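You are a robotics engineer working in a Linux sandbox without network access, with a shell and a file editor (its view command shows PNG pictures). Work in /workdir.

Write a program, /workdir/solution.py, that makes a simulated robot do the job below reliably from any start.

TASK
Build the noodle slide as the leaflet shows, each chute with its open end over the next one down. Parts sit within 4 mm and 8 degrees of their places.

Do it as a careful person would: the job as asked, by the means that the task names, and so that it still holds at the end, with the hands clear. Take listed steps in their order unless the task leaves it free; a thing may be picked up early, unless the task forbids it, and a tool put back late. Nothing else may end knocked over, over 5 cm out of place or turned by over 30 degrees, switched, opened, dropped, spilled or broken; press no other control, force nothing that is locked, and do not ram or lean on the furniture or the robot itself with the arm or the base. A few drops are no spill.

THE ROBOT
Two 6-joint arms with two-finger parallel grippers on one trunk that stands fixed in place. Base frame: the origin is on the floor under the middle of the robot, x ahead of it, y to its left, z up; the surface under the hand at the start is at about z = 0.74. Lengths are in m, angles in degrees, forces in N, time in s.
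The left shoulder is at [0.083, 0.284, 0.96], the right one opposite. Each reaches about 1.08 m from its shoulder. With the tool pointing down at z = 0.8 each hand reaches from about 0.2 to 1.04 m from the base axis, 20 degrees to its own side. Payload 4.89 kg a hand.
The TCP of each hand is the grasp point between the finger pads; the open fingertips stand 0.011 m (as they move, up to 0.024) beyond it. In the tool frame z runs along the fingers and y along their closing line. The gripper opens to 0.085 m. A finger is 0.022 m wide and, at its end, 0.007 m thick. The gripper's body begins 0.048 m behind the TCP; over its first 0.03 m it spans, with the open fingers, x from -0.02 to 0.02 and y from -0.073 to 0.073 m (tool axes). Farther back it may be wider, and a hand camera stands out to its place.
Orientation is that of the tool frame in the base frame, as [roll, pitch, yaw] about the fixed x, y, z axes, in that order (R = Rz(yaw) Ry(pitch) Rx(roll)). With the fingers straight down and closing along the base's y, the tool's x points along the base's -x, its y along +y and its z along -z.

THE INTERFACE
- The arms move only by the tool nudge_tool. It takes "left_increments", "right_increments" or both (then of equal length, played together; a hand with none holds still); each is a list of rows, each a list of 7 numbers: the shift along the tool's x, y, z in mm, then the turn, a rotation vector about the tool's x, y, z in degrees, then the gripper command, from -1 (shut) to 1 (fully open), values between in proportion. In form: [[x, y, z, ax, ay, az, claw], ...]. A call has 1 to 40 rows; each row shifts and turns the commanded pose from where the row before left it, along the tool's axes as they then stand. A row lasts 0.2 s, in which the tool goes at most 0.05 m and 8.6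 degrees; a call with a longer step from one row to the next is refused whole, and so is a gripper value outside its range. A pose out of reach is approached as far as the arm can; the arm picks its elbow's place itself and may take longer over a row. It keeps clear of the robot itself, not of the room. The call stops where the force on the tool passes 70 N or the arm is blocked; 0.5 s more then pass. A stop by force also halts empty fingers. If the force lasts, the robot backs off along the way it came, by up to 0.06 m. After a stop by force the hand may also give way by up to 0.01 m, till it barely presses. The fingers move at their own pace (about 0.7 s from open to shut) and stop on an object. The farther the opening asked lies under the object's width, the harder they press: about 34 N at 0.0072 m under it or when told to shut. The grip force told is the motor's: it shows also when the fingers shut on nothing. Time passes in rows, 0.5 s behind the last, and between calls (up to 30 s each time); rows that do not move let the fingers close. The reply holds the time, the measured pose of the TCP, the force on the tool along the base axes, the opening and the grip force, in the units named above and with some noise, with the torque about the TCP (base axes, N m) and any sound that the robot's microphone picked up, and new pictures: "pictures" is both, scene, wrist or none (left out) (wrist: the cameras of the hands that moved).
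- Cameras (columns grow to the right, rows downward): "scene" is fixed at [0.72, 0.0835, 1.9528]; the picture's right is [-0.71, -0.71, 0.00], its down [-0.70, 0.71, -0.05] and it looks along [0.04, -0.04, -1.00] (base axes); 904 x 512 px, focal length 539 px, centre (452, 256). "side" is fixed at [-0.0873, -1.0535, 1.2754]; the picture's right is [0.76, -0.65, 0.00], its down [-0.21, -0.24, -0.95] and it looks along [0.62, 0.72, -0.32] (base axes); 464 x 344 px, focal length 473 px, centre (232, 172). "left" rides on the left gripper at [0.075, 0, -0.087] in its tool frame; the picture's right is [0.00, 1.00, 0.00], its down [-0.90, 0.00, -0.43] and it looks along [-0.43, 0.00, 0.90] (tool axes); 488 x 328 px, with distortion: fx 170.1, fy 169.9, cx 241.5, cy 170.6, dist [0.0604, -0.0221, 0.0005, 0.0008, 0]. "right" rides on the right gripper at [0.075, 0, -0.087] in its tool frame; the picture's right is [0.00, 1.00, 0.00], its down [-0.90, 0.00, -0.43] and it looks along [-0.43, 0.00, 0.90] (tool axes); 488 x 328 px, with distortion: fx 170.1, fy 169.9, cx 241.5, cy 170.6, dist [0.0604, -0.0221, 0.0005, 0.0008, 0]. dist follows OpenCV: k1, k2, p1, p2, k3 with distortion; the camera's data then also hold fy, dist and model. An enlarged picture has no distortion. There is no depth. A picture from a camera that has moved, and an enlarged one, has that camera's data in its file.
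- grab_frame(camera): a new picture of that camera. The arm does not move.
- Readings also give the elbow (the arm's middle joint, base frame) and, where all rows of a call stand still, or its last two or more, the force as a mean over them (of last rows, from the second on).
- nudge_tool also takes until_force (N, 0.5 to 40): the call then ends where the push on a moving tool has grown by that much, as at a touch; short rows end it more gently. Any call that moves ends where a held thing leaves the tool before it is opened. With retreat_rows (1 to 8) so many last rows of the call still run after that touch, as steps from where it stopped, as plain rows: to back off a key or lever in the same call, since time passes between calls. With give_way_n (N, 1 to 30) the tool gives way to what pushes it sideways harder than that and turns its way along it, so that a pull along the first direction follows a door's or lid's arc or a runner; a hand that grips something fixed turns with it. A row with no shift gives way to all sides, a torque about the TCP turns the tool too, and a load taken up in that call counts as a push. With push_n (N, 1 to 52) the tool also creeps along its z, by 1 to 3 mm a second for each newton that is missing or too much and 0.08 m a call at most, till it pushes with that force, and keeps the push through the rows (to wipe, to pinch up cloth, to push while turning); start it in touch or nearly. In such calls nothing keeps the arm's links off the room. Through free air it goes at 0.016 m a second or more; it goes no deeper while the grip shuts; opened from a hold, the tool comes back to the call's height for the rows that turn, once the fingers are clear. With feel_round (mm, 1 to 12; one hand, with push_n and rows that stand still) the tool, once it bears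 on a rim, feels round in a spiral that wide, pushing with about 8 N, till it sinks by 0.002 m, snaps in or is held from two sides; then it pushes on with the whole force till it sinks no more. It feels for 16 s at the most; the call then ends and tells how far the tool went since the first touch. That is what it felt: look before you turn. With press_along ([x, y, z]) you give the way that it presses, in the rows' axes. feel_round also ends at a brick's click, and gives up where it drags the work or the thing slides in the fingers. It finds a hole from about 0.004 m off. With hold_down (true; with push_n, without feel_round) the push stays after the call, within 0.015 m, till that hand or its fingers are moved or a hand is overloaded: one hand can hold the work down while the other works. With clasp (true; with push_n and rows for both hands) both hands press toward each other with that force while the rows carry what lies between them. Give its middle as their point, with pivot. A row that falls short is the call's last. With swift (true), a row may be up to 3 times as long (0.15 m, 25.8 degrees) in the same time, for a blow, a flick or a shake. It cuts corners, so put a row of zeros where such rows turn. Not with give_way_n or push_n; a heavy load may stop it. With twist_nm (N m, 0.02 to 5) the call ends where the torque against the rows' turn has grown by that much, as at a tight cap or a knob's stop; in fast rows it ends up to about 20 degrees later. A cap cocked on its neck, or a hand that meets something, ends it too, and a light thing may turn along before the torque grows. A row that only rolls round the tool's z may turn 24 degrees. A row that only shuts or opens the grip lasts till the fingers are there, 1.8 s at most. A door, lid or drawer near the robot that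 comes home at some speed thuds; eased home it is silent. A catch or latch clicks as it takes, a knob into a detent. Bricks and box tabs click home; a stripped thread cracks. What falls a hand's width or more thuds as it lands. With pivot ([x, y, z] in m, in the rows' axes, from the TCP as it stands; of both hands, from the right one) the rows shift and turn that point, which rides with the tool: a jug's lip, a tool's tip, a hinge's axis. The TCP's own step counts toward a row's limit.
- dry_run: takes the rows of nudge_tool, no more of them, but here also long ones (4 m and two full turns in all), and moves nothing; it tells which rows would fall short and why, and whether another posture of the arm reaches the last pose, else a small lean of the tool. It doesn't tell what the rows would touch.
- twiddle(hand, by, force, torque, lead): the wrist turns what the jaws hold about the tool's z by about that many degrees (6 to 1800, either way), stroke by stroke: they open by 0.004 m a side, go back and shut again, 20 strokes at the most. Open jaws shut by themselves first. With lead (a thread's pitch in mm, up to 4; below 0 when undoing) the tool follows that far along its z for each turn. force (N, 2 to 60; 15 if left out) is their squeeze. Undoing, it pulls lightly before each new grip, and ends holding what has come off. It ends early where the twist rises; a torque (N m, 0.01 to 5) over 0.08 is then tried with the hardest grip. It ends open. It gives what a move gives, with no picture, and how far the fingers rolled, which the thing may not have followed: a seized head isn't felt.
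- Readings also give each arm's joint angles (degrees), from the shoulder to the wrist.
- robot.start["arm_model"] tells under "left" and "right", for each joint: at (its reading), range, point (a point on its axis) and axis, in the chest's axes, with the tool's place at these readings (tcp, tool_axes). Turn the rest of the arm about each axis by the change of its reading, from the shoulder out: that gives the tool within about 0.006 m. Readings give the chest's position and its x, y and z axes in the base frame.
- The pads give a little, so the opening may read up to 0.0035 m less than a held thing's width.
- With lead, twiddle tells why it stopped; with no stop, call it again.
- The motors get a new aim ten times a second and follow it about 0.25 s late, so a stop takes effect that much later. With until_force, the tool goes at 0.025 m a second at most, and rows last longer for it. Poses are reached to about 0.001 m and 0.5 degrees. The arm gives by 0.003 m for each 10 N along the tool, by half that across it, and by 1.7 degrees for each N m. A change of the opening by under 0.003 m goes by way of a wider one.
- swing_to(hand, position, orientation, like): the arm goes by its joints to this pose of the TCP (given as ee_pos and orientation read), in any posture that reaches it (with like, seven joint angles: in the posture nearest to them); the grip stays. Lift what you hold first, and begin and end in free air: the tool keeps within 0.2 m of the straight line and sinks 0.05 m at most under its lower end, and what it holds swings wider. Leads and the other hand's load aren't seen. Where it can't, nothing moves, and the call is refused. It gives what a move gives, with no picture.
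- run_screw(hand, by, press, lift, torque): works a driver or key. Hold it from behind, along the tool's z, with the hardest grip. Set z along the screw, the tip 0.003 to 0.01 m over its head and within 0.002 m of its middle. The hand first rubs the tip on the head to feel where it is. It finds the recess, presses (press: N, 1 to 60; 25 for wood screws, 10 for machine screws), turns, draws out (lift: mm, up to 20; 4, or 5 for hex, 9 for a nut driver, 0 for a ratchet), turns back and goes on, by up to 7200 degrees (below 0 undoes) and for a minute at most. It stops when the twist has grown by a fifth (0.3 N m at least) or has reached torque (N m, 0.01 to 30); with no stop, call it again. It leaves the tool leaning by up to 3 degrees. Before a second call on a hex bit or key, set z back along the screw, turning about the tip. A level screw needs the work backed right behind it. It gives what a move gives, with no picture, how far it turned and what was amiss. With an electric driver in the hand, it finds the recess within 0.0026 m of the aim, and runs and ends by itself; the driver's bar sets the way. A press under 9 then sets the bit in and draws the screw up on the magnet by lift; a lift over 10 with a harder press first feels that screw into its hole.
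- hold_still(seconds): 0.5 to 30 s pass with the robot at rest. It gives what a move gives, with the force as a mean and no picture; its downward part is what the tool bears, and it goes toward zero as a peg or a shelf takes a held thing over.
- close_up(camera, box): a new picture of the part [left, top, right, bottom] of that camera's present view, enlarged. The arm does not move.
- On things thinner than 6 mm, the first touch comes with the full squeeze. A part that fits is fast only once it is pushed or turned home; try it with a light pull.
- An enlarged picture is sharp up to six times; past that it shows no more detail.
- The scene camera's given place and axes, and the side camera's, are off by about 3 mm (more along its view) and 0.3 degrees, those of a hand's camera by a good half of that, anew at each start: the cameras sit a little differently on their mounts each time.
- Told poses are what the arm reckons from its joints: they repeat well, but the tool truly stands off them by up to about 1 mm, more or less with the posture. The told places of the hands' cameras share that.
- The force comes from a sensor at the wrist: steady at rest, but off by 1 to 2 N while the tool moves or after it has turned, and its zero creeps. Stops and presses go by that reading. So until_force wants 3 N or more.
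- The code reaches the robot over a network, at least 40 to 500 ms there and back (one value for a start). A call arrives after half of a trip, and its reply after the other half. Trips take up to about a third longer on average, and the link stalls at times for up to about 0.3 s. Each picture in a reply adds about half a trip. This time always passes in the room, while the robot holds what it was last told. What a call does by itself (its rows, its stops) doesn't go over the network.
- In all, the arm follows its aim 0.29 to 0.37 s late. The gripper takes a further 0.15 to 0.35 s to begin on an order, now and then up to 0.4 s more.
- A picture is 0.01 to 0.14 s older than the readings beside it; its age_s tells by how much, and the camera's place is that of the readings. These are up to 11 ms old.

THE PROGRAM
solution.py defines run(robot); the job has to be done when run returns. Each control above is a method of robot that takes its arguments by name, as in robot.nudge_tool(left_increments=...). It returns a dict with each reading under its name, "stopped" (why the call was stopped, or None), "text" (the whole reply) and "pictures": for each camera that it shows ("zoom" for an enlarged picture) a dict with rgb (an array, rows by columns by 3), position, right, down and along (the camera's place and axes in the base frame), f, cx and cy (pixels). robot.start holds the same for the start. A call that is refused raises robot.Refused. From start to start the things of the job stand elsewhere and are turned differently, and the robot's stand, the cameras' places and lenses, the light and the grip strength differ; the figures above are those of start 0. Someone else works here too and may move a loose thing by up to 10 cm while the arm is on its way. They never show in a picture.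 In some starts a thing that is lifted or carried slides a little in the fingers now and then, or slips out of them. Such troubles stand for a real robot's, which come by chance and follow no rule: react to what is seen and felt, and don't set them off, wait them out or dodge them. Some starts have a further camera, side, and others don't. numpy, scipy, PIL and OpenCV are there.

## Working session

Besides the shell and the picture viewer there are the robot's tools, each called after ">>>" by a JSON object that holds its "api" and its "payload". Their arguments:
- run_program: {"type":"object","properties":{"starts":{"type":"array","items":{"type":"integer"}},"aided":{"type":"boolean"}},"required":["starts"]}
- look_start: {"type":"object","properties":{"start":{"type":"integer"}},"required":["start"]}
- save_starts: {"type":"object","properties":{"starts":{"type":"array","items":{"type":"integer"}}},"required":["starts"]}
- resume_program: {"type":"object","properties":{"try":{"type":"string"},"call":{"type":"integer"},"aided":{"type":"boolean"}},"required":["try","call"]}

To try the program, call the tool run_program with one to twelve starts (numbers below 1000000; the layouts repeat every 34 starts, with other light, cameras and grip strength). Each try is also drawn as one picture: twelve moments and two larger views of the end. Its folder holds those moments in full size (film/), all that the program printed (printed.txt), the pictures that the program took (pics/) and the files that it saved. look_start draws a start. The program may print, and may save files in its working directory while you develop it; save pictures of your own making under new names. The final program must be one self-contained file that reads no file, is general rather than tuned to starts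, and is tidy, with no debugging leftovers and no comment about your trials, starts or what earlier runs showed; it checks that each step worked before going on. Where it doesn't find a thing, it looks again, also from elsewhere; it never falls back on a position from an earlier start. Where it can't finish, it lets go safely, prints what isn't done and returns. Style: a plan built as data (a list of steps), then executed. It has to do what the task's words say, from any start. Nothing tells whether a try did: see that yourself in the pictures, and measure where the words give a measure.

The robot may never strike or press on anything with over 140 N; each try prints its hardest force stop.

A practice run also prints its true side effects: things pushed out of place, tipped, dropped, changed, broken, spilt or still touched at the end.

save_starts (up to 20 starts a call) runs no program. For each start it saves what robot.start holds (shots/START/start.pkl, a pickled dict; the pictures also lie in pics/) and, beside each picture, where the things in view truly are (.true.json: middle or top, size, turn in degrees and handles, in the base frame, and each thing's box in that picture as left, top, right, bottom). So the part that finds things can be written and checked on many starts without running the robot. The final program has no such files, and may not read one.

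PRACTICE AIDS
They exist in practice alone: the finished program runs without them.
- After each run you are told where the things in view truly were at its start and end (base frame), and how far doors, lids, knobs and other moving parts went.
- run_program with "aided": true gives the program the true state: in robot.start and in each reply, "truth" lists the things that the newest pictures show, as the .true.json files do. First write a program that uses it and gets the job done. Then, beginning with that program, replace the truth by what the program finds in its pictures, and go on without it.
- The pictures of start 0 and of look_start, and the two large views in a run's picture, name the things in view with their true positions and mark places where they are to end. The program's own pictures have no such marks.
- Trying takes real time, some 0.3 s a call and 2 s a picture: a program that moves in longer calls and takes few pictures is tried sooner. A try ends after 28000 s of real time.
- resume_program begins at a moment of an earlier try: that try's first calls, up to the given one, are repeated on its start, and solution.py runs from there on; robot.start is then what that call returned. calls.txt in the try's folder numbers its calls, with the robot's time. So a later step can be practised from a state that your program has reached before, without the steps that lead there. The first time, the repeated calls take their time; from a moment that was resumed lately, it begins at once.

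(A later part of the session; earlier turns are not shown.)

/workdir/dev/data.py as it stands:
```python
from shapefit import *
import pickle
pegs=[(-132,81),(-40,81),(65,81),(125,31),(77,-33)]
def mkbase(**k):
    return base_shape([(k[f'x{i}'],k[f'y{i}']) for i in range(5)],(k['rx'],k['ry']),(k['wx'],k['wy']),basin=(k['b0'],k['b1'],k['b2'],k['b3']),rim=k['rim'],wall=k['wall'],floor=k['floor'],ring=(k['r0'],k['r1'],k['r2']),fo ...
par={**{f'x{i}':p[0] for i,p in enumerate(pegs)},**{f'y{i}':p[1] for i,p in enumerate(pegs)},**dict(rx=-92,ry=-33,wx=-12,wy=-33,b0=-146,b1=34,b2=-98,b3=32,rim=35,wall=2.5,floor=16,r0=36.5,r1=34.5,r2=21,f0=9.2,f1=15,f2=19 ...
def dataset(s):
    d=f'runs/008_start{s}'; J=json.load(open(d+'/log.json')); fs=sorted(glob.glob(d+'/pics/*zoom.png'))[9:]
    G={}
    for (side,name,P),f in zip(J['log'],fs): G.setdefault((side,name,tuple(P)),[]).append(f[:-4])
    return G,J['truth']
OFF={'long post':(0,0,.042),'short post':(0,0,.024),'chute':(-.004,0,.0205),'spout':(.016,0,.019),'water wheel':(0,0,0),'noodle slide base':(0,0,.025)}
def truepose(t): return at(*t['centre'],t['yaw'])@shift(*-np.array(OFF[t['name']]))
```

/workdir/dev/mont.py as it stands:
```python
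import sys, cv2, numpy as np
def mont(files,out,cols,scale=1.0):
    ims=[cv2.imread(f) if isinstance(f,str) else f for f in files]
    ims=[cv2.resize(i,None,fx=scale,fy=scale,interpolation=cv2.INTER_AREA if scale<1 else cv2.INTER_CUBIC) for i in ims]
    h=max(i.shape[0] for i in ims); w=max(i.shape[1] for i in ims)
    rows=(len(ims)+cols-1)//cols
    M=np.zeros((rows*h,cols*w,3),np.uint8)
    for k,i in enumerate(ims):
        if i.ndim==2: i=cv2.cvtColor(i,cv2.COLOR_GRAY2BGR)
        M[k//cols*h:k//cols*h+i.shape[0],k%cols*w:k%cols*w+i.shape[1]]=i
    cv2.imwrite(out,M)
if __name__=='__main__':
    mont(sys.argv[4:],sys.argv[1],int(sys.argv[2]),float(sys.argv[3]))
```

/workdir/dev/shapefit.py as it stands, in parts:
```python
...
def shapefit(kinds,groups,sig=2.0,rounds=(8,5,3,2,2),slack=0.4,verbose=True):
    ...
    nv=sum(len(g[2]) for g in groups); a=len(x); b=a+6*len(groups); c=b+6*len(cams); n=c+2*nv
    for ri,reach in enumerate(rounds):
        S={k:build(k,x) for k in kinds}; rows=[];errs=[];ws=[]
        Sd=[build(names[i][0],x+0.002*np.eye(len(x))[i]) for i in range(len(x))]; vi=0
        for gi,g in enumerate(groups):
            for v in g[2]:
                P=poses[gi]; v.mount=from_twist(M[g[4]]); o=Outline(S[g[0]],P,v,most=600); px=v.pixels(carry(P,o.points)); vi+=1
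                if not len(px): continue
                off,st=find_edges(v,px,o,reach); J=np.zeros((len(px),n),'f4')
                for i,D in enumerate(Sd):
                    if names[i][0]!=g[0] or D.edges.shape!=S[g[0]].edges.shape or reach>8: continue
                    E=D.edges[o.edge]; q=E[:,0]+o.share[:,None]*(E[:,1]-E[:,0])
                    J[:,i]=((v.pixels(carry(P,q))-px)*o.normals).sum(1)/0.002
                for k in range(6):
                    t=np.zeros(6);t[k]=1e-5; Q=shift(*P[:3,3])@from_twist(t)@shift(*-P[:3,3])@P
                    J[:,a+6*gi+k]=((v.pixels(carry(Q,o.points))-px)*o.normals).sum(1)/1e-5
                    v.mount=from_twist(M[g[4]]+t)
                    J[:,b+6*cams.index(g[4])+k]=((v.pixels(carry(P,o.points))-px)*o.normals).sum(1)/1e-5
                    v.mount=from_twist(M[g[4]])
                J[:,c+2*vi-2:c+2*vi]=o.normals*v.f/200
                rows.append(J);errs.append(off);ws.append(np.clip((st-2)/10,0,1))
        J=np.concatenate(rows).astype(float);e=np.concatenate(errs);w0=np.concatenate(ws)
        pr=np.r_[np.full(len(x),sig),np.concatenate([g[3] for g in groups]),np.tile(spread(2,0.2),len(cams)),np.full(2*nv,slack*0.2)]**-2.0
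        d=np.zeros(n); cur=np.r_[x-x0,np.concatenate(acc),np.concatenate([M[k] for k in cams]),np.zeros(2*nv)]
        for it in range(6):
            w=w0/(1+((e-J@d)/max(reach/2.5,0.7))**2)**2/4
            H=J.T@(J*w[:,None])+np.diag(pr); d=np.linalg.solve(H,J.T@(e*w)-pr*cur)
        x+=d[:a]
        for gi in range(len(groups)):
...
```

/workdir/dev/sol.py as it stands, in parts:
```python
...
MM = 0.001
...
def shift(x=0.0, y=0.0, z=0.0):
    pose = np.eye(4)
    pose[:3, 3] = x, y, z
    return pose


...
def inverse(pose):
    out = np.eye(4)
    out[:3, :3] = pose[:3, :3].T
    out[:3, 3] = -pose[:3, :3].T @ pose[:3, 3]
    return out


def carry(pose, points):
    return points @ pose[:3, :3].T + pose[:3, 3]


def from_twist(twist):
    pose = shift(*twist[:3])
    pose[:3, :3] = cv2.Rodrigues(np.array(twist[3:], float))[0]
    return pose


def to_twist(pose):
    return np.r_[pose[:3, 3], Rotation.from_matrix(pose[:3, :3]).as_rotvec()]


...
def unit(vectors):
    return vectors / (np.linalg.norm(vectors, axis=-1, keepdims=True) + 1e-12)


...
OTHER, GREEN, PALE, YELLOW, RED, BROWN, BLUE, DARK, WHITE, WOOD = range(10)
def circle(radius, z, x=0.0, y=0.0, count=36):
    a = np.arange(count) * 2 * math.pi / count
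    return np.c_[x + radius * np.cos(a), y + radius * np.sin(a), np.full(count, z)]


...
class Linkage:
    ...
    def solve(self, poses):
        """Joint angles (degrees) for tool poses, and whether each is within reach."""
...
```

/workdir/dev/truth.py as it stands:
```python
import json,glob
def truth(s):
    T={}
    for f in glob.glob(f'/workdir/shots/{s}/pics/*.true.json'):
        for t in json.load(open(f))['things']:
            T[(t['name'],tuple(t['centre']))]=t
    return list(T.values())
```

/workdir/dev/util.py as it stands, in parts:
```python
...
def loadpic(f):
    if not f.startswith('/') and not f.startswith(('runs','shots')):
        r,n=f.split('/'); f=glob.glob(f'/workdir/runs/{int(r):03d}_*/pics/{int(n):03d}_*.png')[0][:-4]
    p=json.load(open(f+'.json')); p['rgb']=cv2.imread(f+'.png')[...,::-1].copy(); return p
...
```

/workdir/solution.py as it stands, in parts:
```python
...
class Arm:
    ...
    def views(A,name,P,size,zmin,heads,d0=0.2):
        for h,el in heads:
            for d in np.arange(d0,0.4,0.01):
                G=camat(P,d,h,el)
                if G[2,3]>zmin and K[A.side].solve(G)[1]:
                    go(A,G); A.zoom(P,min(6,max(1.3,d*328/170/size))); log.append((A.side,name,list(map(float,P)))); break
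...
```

View /workdir/dev/m.png

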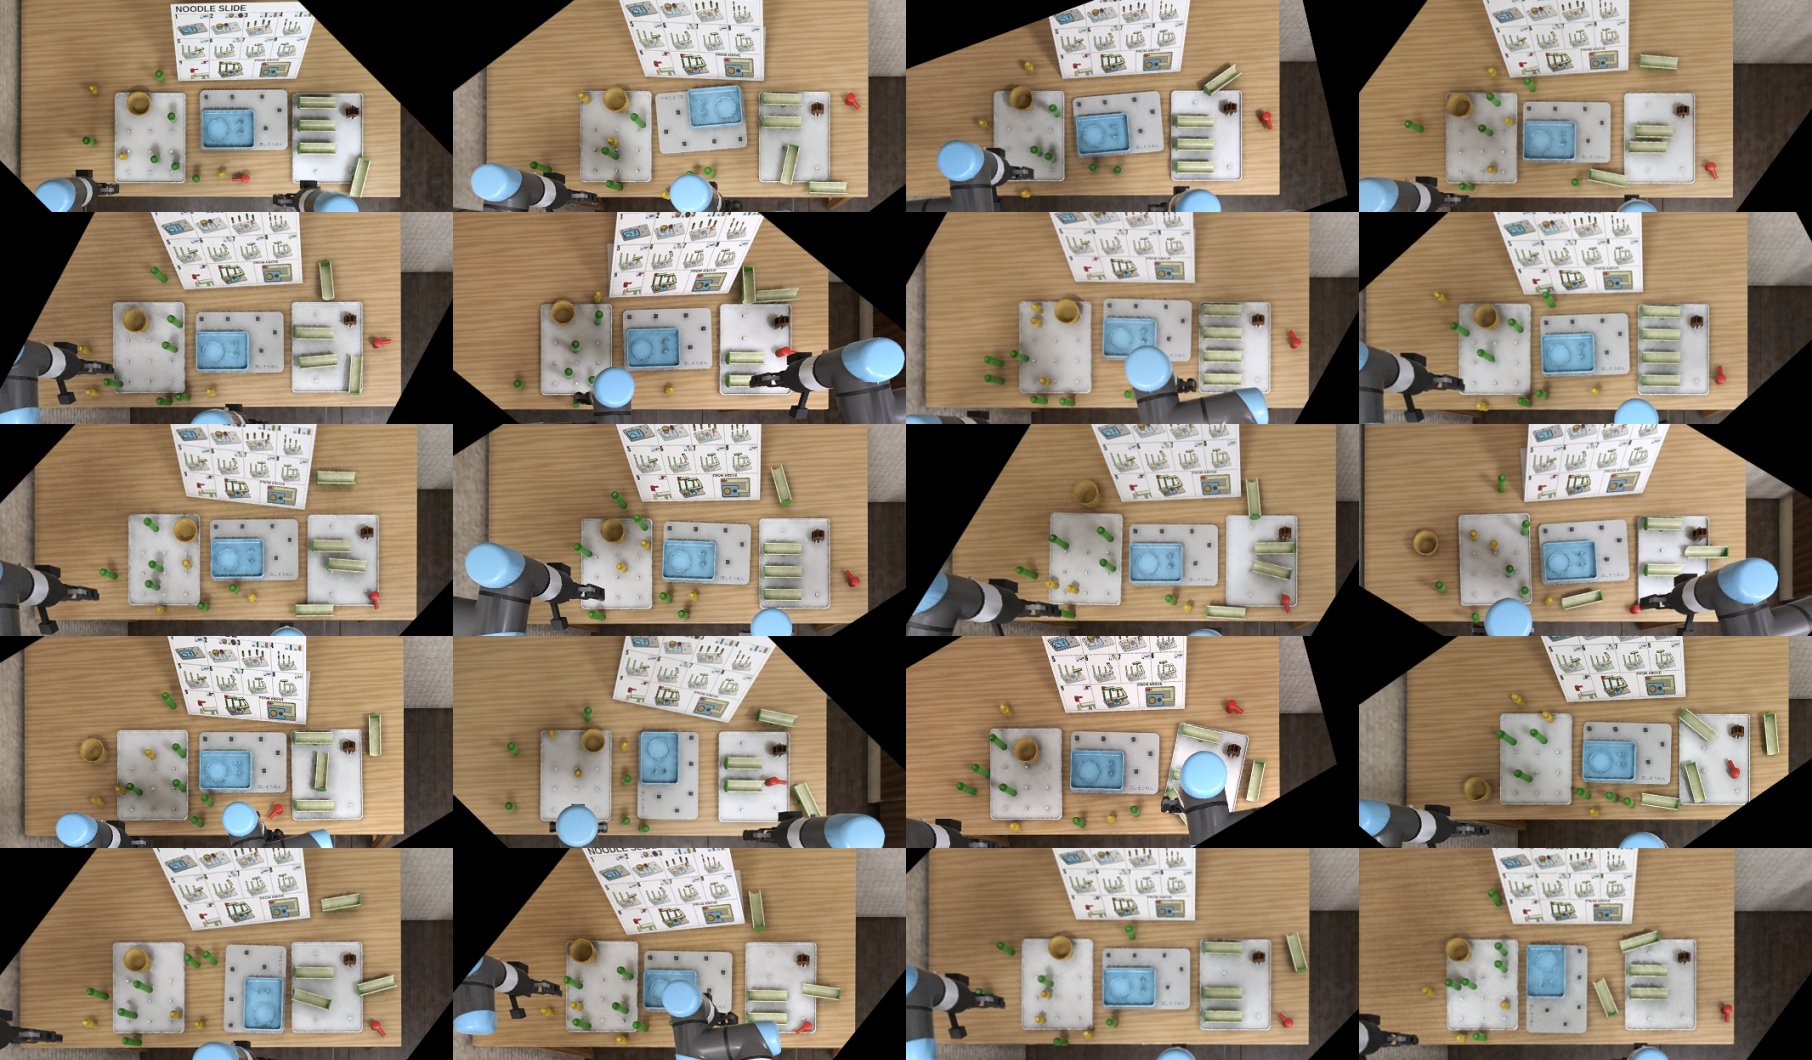

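```bash
cd /workdir && cat > src/30_fit.py <<'EOF'


# ---------------------------------------------------------------- pictures

COLOUR_RANGES = [  # label, hue in degrees, saturation, value
    (WHITE, (0, 361), (0.0, 0.17), (0, 999)),
    (DARK, (0, 361), (0.0, 0.3), (0, 85)),
    (WOOD, (24, 45), (0.2, 1.1), (40, 999)),
    (PALE, (45, 85), (0.13, 1.1), (40, 999)),
    (YELLOW, (38, 54), (0.5, 1.1), (40, 999)),
    (GREEN, (85, 160), (0.17, 1.1), (12, 999)),
    (BLUE, (170, 235), (0.17, 1.1), (50, 999)),
    (BROWN, (12, 26), (0.35, 1.1), (10, 150)),
    (RED, (0, 12), (0.4, 1.1), (50, 999)),
    (RED, (345, 361), (0.4, 1.1), (50, 999))]

LIKENESS = np.eye(10)  # how well a label (column) bears out an expected colour (row)
for expected, seen, worth in ((GREEN, PALE, 0.5), (PALE, GREEN, 0.4), (PALE, WHITE, 0.3), (PALE, YELLOW, 0.5),
                              (YELLOW, PALE, 0.5), (YELLOW, WOOD, 0.3), (BROWN, DARK, 0.5), (BROWN, RED, 0.4),
                              (BROWN, OTHER, 0.5), (RED, BROWN, 0.5), (DARK, WHITE, 0.6), (WHITE, DARK, 0.6),
                              (BLUE, WHITE, 0.3)):
    LIKENESS[expected, seen] = worth


def label_colours(image):
    hsv = cv2.cvtColor(image, cv2.COLOR_RGB2HSV)
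    labels = np.full(image.shape[:2], OTHER, np.uint8)
    for label, *ranges in COLOUR_RANGES:
        labels[cv2.inRange(hsv, *zip(*[map(float, r) for r in ranges])) > 0] = label
    return labels


def stitch(whole, tiles, zoom):
    """One enlarged picture from a plain one and close-ups of it."""
    out = dict(whole, f=whole['f'] * zoom, cx=whole['cx'] * zoom, cy=whole['cy'] * zoom,
               rgb=cv2.resize(whole['rgb'], None, fx=zoom, fy=zoom, interpolation=cv2.INTER_CUBIC))
    size = out['rgb'].shape[1::-1]
    for tile in tiles:
        scale = out['f'] / tile['f']
        warp = np.array([[scale, 0, out['cx'] - 0.5 - scale * (tile['cx'] - 0.5)],
                         [0, scale, out['cy'] - 0.5 - scale * (tile['cy'] - 0.5)]])
        covered = cv2.warpAffine(np.full(tile['rgb'].shape[:2], 255, np.uint8), warp, size) == 255
        sharp = cv2.warpAffine(tile['rgb'], warp, size)[covered]
        out['rgb'][covered] = np.clip(sharp * np.float32(out['rgb'][covered].mean(0) / sharp.mean(0)), 0, 255)
    return out


class View:
    """A picture with its camera; mount corrects the told place of the camera, gains its colours."""

    def __init__(self, picture, mount=np.eye(4), gains=(1.0, 1.0, 1.0)):
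        self.told = np.eye(4)
        self.told[:3] = np.array([picture[k] for k in ('right', 'down', 'along', 'position')]).T
        self.told[:3, :3] = Rotation.from_matrix(self.told[:3, :3]).as_matrix()
        self.mount = mount
        self.f, self.centre = picture['f'], np.array([picture['cx'], picture['cy']]) - 0.5
        self.rgb = np.ascontiguousarray(picture['rgb'])
        self.size = np.array(self.rgb.shape[1::-1])
        self.blind = np.zeros(self.rgb.shape[:2], np.uint8)
        self.develop(gains)

    def develop(self, gains):
        smooth = cv2.GaussianBlur(self.rgb.astype(np.float32), (0, 0), 0.8) * np.float32(gains)
        self.image = smooth * np.float32(180 / np.percentile(smooth[::4, ::4].max(2), 85))
        self.labels = label_colours(cv2.GaussianBlur(self.image, (0, 0), 1.0))

    def balance(self, region):
        """Take the palest things within a convex region for white; returns the gains."""
        inside = self.paint(np.zeros_like(self.blind), [region]) > self.blind
        colours = cv2.GaussianBlur(self.rgb, (0, 0), 1.5)[inside].astype(float)
        white = np.median(colours[colours.min(1) >= np.percentile(colours.min(1), 80)], axis=0)
        self.develop(white.mean() / white)
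        return white.mean() / white

    @property
    def camera(self):
        return self.told @ self.mount

    def project(self, points):
        """Pixels of points given in the camera's frame."""
        return self.f * points[..., :2] / np.maximum(points[..., 2:], 1e-4) + self.centre

    def pixels(self, points):
        return self.project(carry(inverse(self.camera), points))

    def point(self, pixel, height):
        """Where the ray through a pixel passes that height."""
        ray = self.camera[:3, :3] @ np.r_[(np.asarray(pixel) - self.centre) / self.f, 1]
        return self.camera[:3, 3] + ray * (height - self.camera[2, 3]) / min(ray[2], -0.05)

    def density(self, point):
        """Pixels per millimetre at a point."""
        return self.f * MM / max(carry(inverse(self.camera), point)[2], 0.03)

    def lookup(self, image, pixels, outside):
        index = np.rint(np.clip(pixels, -1, self.size)).astype(int)
        inside = ((index >= 0) & (index < self.size)).all(-1)
        index = index * inside[..., None]
        return np.where(inside, image[index[..., 1], index[..., 0]], outside)

    def paint(self, mask, hulls, pose=np.eye(4), value=1, corner=(0, 0), scale=1.0):
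        """Fill the outlines of convex bodies into a mask, which may be a scaled part of the picture."""
        placing = inverse(self.camera) @ pose
        for hull in hulls:
            local = carry(placing, hull)
            local = local[local[:, 2] > 5 * MM]
            if len(local) > 2:
                pixels = np.clip((self.project(local) - corner) * scale, -7000, 7000)
                outline = cv2.convexHull(pixels.astype(np.float32))
                cv2.fillConvexPoly(mask, np.rint(outline * 4).astype(np.int32), int(value), shift=2)
        return mask
EOF
cat > src/32_fit.py <<'EOF'


# ---------------------------------------------------------------- fitting a shape to a picture's edges

def hidden(points, faces):
    """Which points lie behind any of the triangles, all given in the camera's frame."""
    if not len(faces) or not len(points):
        return np.zeros(len(points), bool)
    flat, corners = points[:, :2] / points[:, 2:], faces[..., :2] / np.maximum(faces[..., 2:], 1e-4)
    faces = faces[(corners.max(1) >= flat.min(0)).all(1) & (corners.min(1) <= flat.max(0)).all(1)]
    faces = faces[np.linalg.det(faces) < -1e-12]
    nearer = points * (1 - 0.5 * MM / np.linalg.norm(points, axis=1, keepdims=True))
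    weights = (nearer @ np.linalg.inv(faces).transpose(1, 2, 0).reshape(3, -1)).reshape(len(points), 3, -1)
    return ((weights.min(1) > 0) & (weights.sum(1) > 1)).any(1)


class Outline:
    """Points along the edges of a shape that a view shows, in the shape's frame.

    screens are the triangles of other things that may stand before it."""

    def __init__(self, shape, pose, view, screens=(), most=450):
        local = inverse(view.camera) @ pose
        eye = inverse(local)[:3, 3]
        facing = np.einsum('nkj,nj->nk', shape.normals[shape.sides], eye - shape.edges[:, 0]) > 0
        ends = carry(local, shape.edges)
        pixels = view.project(ends)
        shown = (facing[:, 0] != facing[:, 1]) | (shape.creased & facing[:, 0])
        shown &= (ends[..., 2] > 0.02).all(1) & ((pixels > -20) & (pixels < view.size + 20)).all(2).any(1)
        lengths = np.linalg.norm(pixels[:, 1] - pixels[:, 0], axis=1) * shown
        total = np.cumsum(lengths)
        self.spacing = max(3.0, total[-1] / most)
        marks = np.arange(self.spacing / 2, total[-1], self.spacing)
        edge = np.searchsorted(total, marks)
        share = 1 - (total[edge] - marks) / lengths[edge]
        points = shape.edges[edge, 0] + share[:, None] * (shape.edges[edge, 1] - shape.edges[edge, 0])
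        seen = carry(local, points)
        faces = [carry(local, shape.faces)] + [carry(inverse(view.camera), f) for f in screens]
        keep = (view.lookup(view.blind, view.project(seen), 1) == 0) & ~hidden(seen, np.concatenate(faces))
        edge, self.points, self.share = edge[keep], points[keep], share[keep]
        self.pixels = view.project(seen[keep])
        along = unit(pixels[edge, 1] - pixels[edge, 0])
        first = facing[edge, 0]
        self.normals = np.c_[-along[:, 1], along[:, 0]] * np.where(first, 1, -1)[:, None]
        self.colours = shape.colours[shape.sides[edge, np.where(first, 0, 1)]]
        self.border = facing[edge, 0] != facing[edge, 1]
        self.edge = edge


def find_edges(view, outline, reach):
    """Offset along each outward normal to the likeliest edge, its strength, and how its colour agrees."""
    steps = np.arange(-reach - 3, reach + 4, dtype=float)
    normals = outline.normals[:, None]
    line = outline.pixels[:, None] + steps[:, None] * normals
    sideways = normals[..., ::-1] * (1, -1)
    profile = sum(cv2.remap(view.image, (line + s * sideways).astype(np.float32), None, cv2.INTER_LINEAR,
                            borderMode=cv2.BORDER_REPLICATE) for s in (-2, 0, 2)) / 3
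    change = profile[:, 2:] - profile[:, :-2]
    grey = change.mean(2)
    strength = np.sqrt(grey ** 2 + 2 * ((change - grey[..., None]) ** 2).sum(2))
    strength *= 100 / (40 + profile[:, 1:-1].max(2))
    left, middle, right = strength[:, 1:-3], strength[:, 2:-2], strength[:, 3:-1]
    own = LIKENESS[outline.colours[:, None], view.lookup(view.labels, line, OTHER)]
    inside, beyond = np.maximum(own[:, :-6], own[:, 1:-5]), own[:, 6:]
    free = view.lookup(view.blind, line, 1) == 0
    worth = np.sqrt(middle) * (0.25 + inside) * (1 + outline.border[:, None] * np.maximum(inside - beyond, 0))
    worth *= (middle >= left) & (middle > right) & free[:, 1:-5] & free[:, 5:-1]
    worth *= np.exp(-0.7 * (steps[3:-3] / reach) ** 2)
    rows, best = np.arange(len(line)), worth.argmax(1)
    a, b, c = left[rows, best], middle[rows, best], right[rows, best]
    offsets = steps[3:-3][best] + np.clip(0.5 * (a - c) / np.minimum(a - 2 * b + c, -1e-6), -0.5, 0.5)
    return offsets, np.clip((b - 2) / 6, 0, 1) * (worth[rows, best] > 0), inside[rows, best]


def agreement(shape, pose, views, screens=()):
    """The share of a shape's edges that the views bear out, in place and in colour."""
    marks = []
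    for view in views:
        outline = Outline(shape, pose, view, screens)
        if len(outline.points):
            slack = max(1.2, 0.5 * view.density(carry(pose, shape.middle)))
            offsets, strength, colour = find_edges(view, outline, math.ceil(slack) + 1)
            marks.append(strength * np.exp(-0.5 * (offsets / slack) ** 2) * np.minimum(0.2 + colour, 1))
    return np.concatenate(marks).sum() / (10 + sum(map(len, marks))) if marks else 0.0


def fit(shape, pose, views, loose, frame=None, screens=(), reach=5.0, prior=None, mount_loose=None):
    """Move a shape until its edges lie on those in the views, looking reach millimetres far.

    loose says how far it may stray from prior, along the axes of frame. With mount_loose
    the mount of the views' camera is fitted too."""
    prior = pose if prior is None else prior
    frame = shift(*carry(prior, shape.middle)) if frame is None else frame
    twist = np.r_[to_twist(inverse(frame) @ pose @ inverse(prior) @ frame), to_twist(views[0].mount)]
    count = 6 if mount_loose is None else 12
    stiffness = np.diag(np.r_[loose, loose if mount_loose is None else mount_loose][:count] ** -2.0)
    for share in (1, 0.6, 0.35, 0.2, 0.1, 0):
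        found = []
        for view in views:
            outline = Outline(shape, pose, view, screens)
            if len(outline.points):
                density = view.density(carry(pose, outline.points.mean(0)))
                span = max(2, round(share * reach * density), round(0.6 * density))
                offsets, strength, _ = find_edges(view, outline, span)
                trust = strength * min(1, outline.spacing / density / 8) / (0.25 + (0.15 * density) ** 2)
                found.append((view, outline, outline.pixels + offsets[:, None] * outline.normals, trust, span))
        for narrowing in (1, 2, 3, 3):
            normal, right = stiffness.copy(), -stiffness @ twist[:count]
            for view, outline, targets, trust, span in found:
                points = carry(pose, outline.points)
                seen = carry(inverse(view.camera), points)
                errors = ((targets - view.project(seen)) * outline.normals).sum(1)
                slope = np.c_[outline.normals, -(outline.normals * seen[:, :2]).sum(1) / seen[:, 2]]
                slope *= view.f / seen[:, 2:]
                pull = slope @ view.camera[:3, :3].T @ frame[:3, :3]
                lever = carry(inverse(frame), points) - twist[:3]
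                rows = np.c_[pull, np.cross(lever, pull), -slope, -np.cross(seen, slope)][:, :count]
                weights = trust / (1 + (errors / max(span / narrowing, 1.0)) ** 2) ** 2
                normal += rows.T @ (rows * weights[:, None])
                right += rows.T @ (errors * weights)
            twist[:count] += np.linalg.solve(normal, right)
            pose = frame @ from_twist(twist[:6]) @ inverse(frame) @ prior
            if mount_loose is not None:
                for view in views:
                    view.mount = from_twist(twist[6:])
    return pose
EOF
sed -i 's/off,st=find_edges(v,px,o,reach)/off,st,_=find_edges(v,o,reach)/; s/ws.append(np.clip((st-2)\/10,0,1))/ws.append(st)/' dev/shapefit.py
cat >> dev/util.py <<'EOF'
PAL=np.array([(0,0,0),(0,160,0),(150,230,200),(0,230,255),(0,0,255),(20,50,110),(255,120,0),(70,70,70),(230,230,230),(150,120,170)],'u1')
REGION=np.array([(x,y,0.75) for x in (.62,1.0) for y in (-.55,.55)])
def scene(d,n=4):
    w=loadpic(f'{d}/pics/{n:03d}_scene'); tiles=[loadpic(f'{d}/pics/{k:03d}_zoom') for k in range(n+1,n+10)]
    v=View(stitch(w,tiles,3)); v.balance(REGION); return v
def topdown(v,img,res=1.0,x=(1.2,.57),y=(.7,-.75)):
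    X,Y=np.meshgrid(np.arange(*x,-res*MM),np.arange(*y,-res*MM),indexing='ij')
    return cv2.remap(img,v.pixels(np.stack([X,Y,0*X+.75],-1)).astype('f4'),None,cv2.INTER_NEAREST)
def bgr(v): return np.clip(v.image[...,::-1]*1.1,0,255).astype('u1')
EOF
cat > dev/t.py <<'EOF'
from data import *
import time
print({k:v for k,v in loadpic('runs/008_start0/pics/006_zoom').items() if k!='rgb'})
print({k:v for k,v in loadpic('runs/008_start0/pics/004_scene').items() if k!='rgb'})
ims=[]
for s in (0,5,13):
    t=time.time(); v=scene(f'runs/008_start{s}'); print(time.time()-t)
    ims+=[topdown(v,bgr(v),1.6),topdown(v,PAL[v.labels],1.6)]
mont(ims,'dev/m.png',2)
EOF
python3 dev/t.py
```

```text
{'position': [0.72, 0.0835, 1.9528], 'right': [-0.7086, -0.7056, 0.0], 'down': [-0.7047, 0.7077, -0.0502], 'along': [0.0354, -0.0356, -0.9987], 'f': 1613.7, 'cx': 1353.4, 'cy': 257.5, 'age_s': 0.03}
{'position': [0.72, 0.0835, 1.9528], 'right': [-0.7086, -0.7056, 0.0], 'down': [-0.7047, 0.7077, -0.0502], 'along': [0.0354, -0.0356, -0.9987], 'f': 538.9, 'cx': 452.0, 'cy': 256.0, 'age_s': 0.021}
1.1769864559173584
1.0664350986480713
1.2046468257904053
```

View /workdir/dev/m.png

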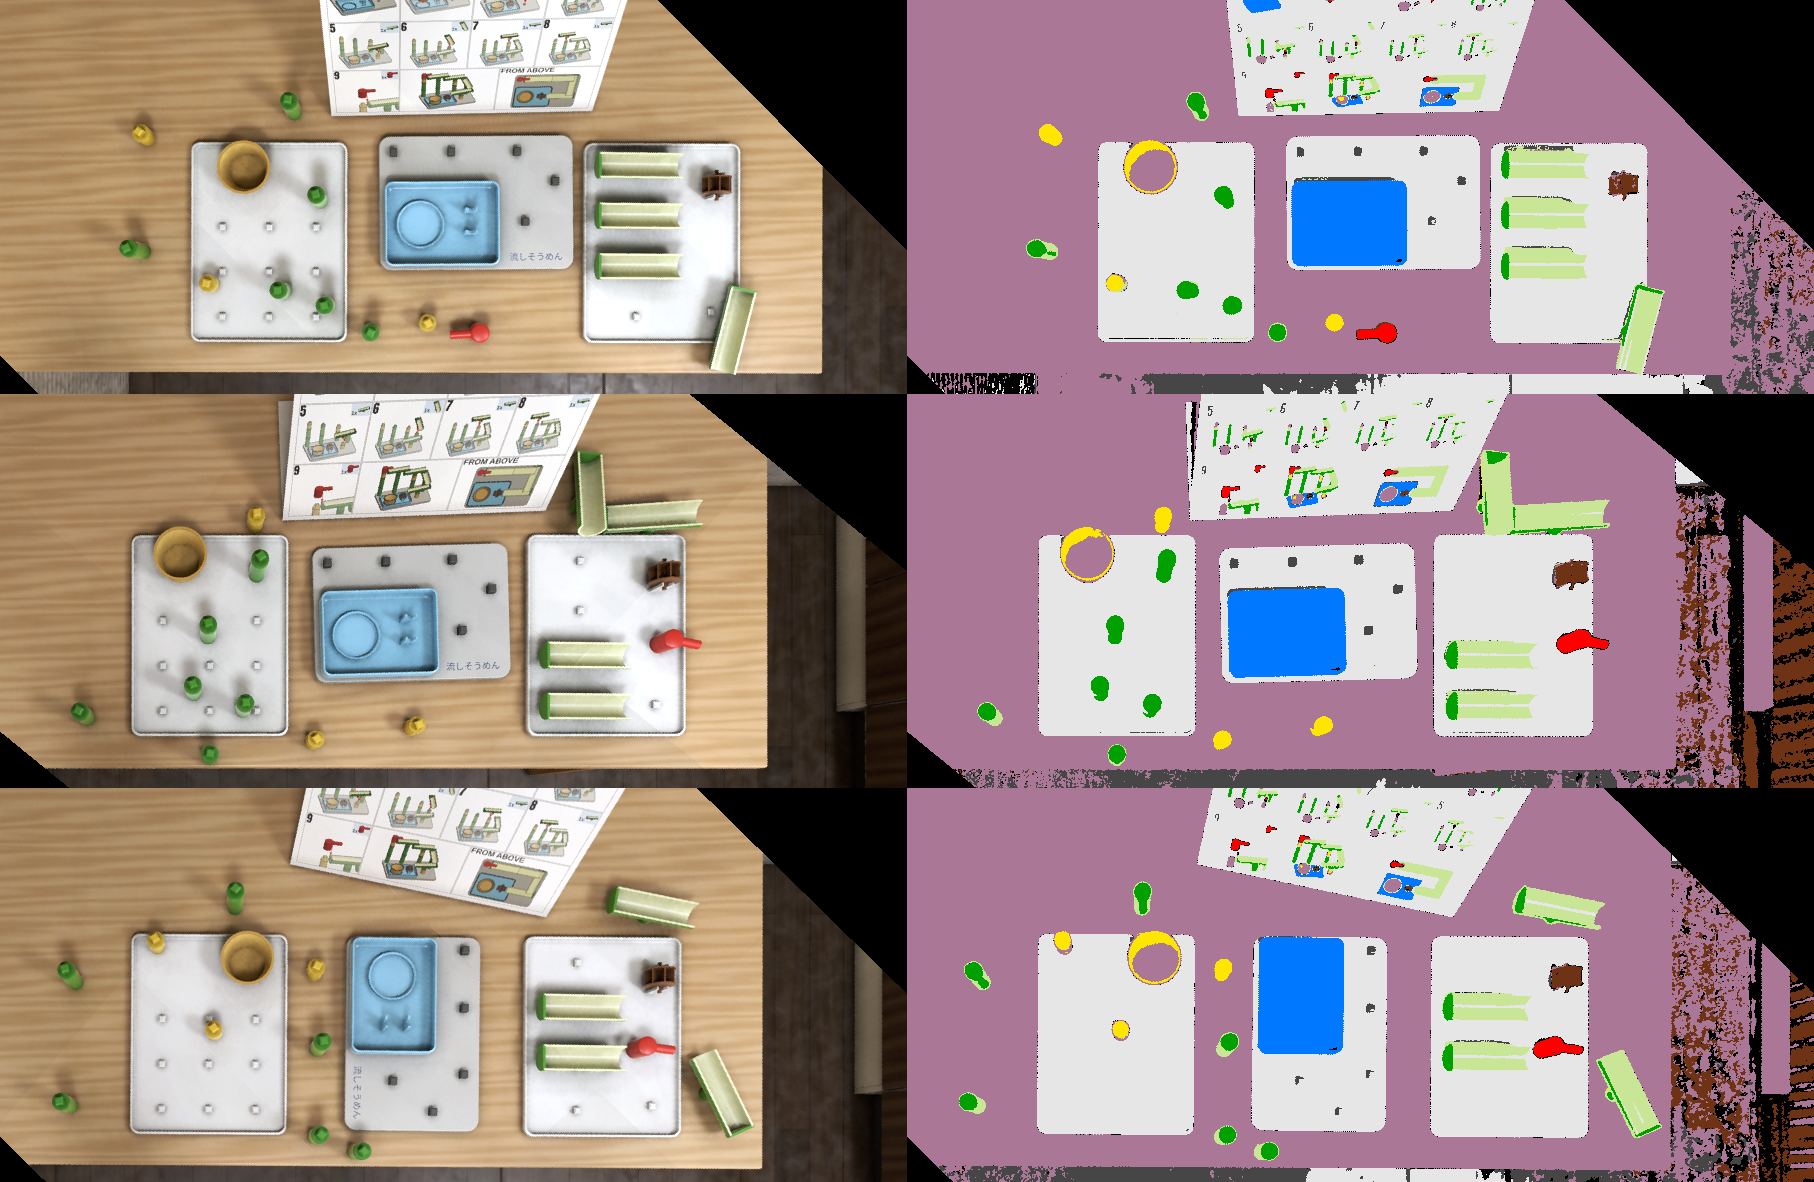

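```bash
cd /workdir && cat > dev/t.py <<'EOF'
from data import *
for s in range(20):
    for t in truth(s):
        if t['tilt'] and 'wheel' not in t['name'] or (t['name']=='chute' and (s==5 or t['foot_top_z'][0]>0.745)): print(s,t['name'],t['centre'],t['yaw'],t['tilt'],t['foot_top_z'])
def st(v,m): 
    h=cv2.cvtColor(cv2.GaussianBlur(v.image,(0,0),1),cv2.COLOR_RGB2HSV)[m>0]; h=np.c_[h,h[:,0]+20*h[:,1]]; return np.percentile(h,[1,10,50,90,99],axis=0).T.round(2).tolist()
for s,c in ((0,(0.935,0.309)),(5,(0.945,0.412)),(13,(0.93,0.305))):
    v=scene(f'runs/008_start{s}'); m=v.paint(np.zeros_like(v.blind),[circle(33,770,c[0]*1000,c[1]*1000)*MM]); print(s,'cup',st(v,m))
    m=v.paint(np.zeros_like(v.blind),[REGION]); w=cv2.erode((m*(v.labels==WOOD)).astype('u1'),np.ones((9,9))); v.paint(w,[circle(60,770,c[0]*1000,c[1]*1000)*MM],value=0); print('  wood',st(v,w))
EOF
python3 dev/t.py
```

```text
3 chute [0.67, -0.078, 0.762] -102.0 16 [0.724, 0.801]
4 chute [1.041, -0.359, 0.762] -176.0 16 [0.723, 0.802]
5 chute [0.697, -0.216, 0.765] -90.0 0 [0.744, 0.785]
5 chute [0.776, -0.216, 0.765] -90.0 0 [0.744, 0.785]
5 chute [0.992, -0.32, 0.762] -91.0 16 [0.723, 0.802]
5 chute [1.03, -0.221, 0.762] 176.0 16 [0.723, 0.802]
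0 cup [[34.74, 35.8, 36.75, 41.21, 42.69], [0.53, 0.56, 0.59, 0.65, 0.78], [62.82, 86.93, 130.72, 181.41, 198.6], [47.44, 47.9, 48.85, 52.46, 53.3]]
  wood [[30.49, 31.93, 33.89, 34.87, 35.58], [0.28, 0.34, 0.39, 0.45, 0.48], [106.49, 146.58, 171.57, 198.91, 214.82], [38.45, 39.85, 41.69, 42.76, 43.58]]
5 cup [[35.28, 35.8, 36.59, 40.16, 41.5], [0.53, 0.56, 0.59, 0.62, 0.66], [77.47, 103.13, 132.87, 174.43, 187.37], [47.32, 47.75, 48.51, 51.38, 52.24]]
  wood [[29.82, 30.71, 32.89, 34.1, 34.67], [0.31, 0.34, 0.4, 0.45, 0.48], [88.54, 132.99, 172.4, 201.36, 214.43], [38.25, 39.25, 40.6, 41.73, 42.4]]
13 cup [[33.99, 34.92, 36.52, 40.26, 40.81], [0.51, 0.54, 0.57, 0.62, 0.7], [65.16, 101.25, 138.63, 182.46, 199.57], [46.32, 46.86, 48.09, 51.12, 51.61]]
  wood [[29.61, 31.02, 32.93, 33.85, 34.61], [0.28, 0.33, 0.39, 0.44, 0.47], [100.64, 135.08, 169.28, 196.4, 206.98], [37.69, 38.95, 40.55, 41.81, 42.55]]
```

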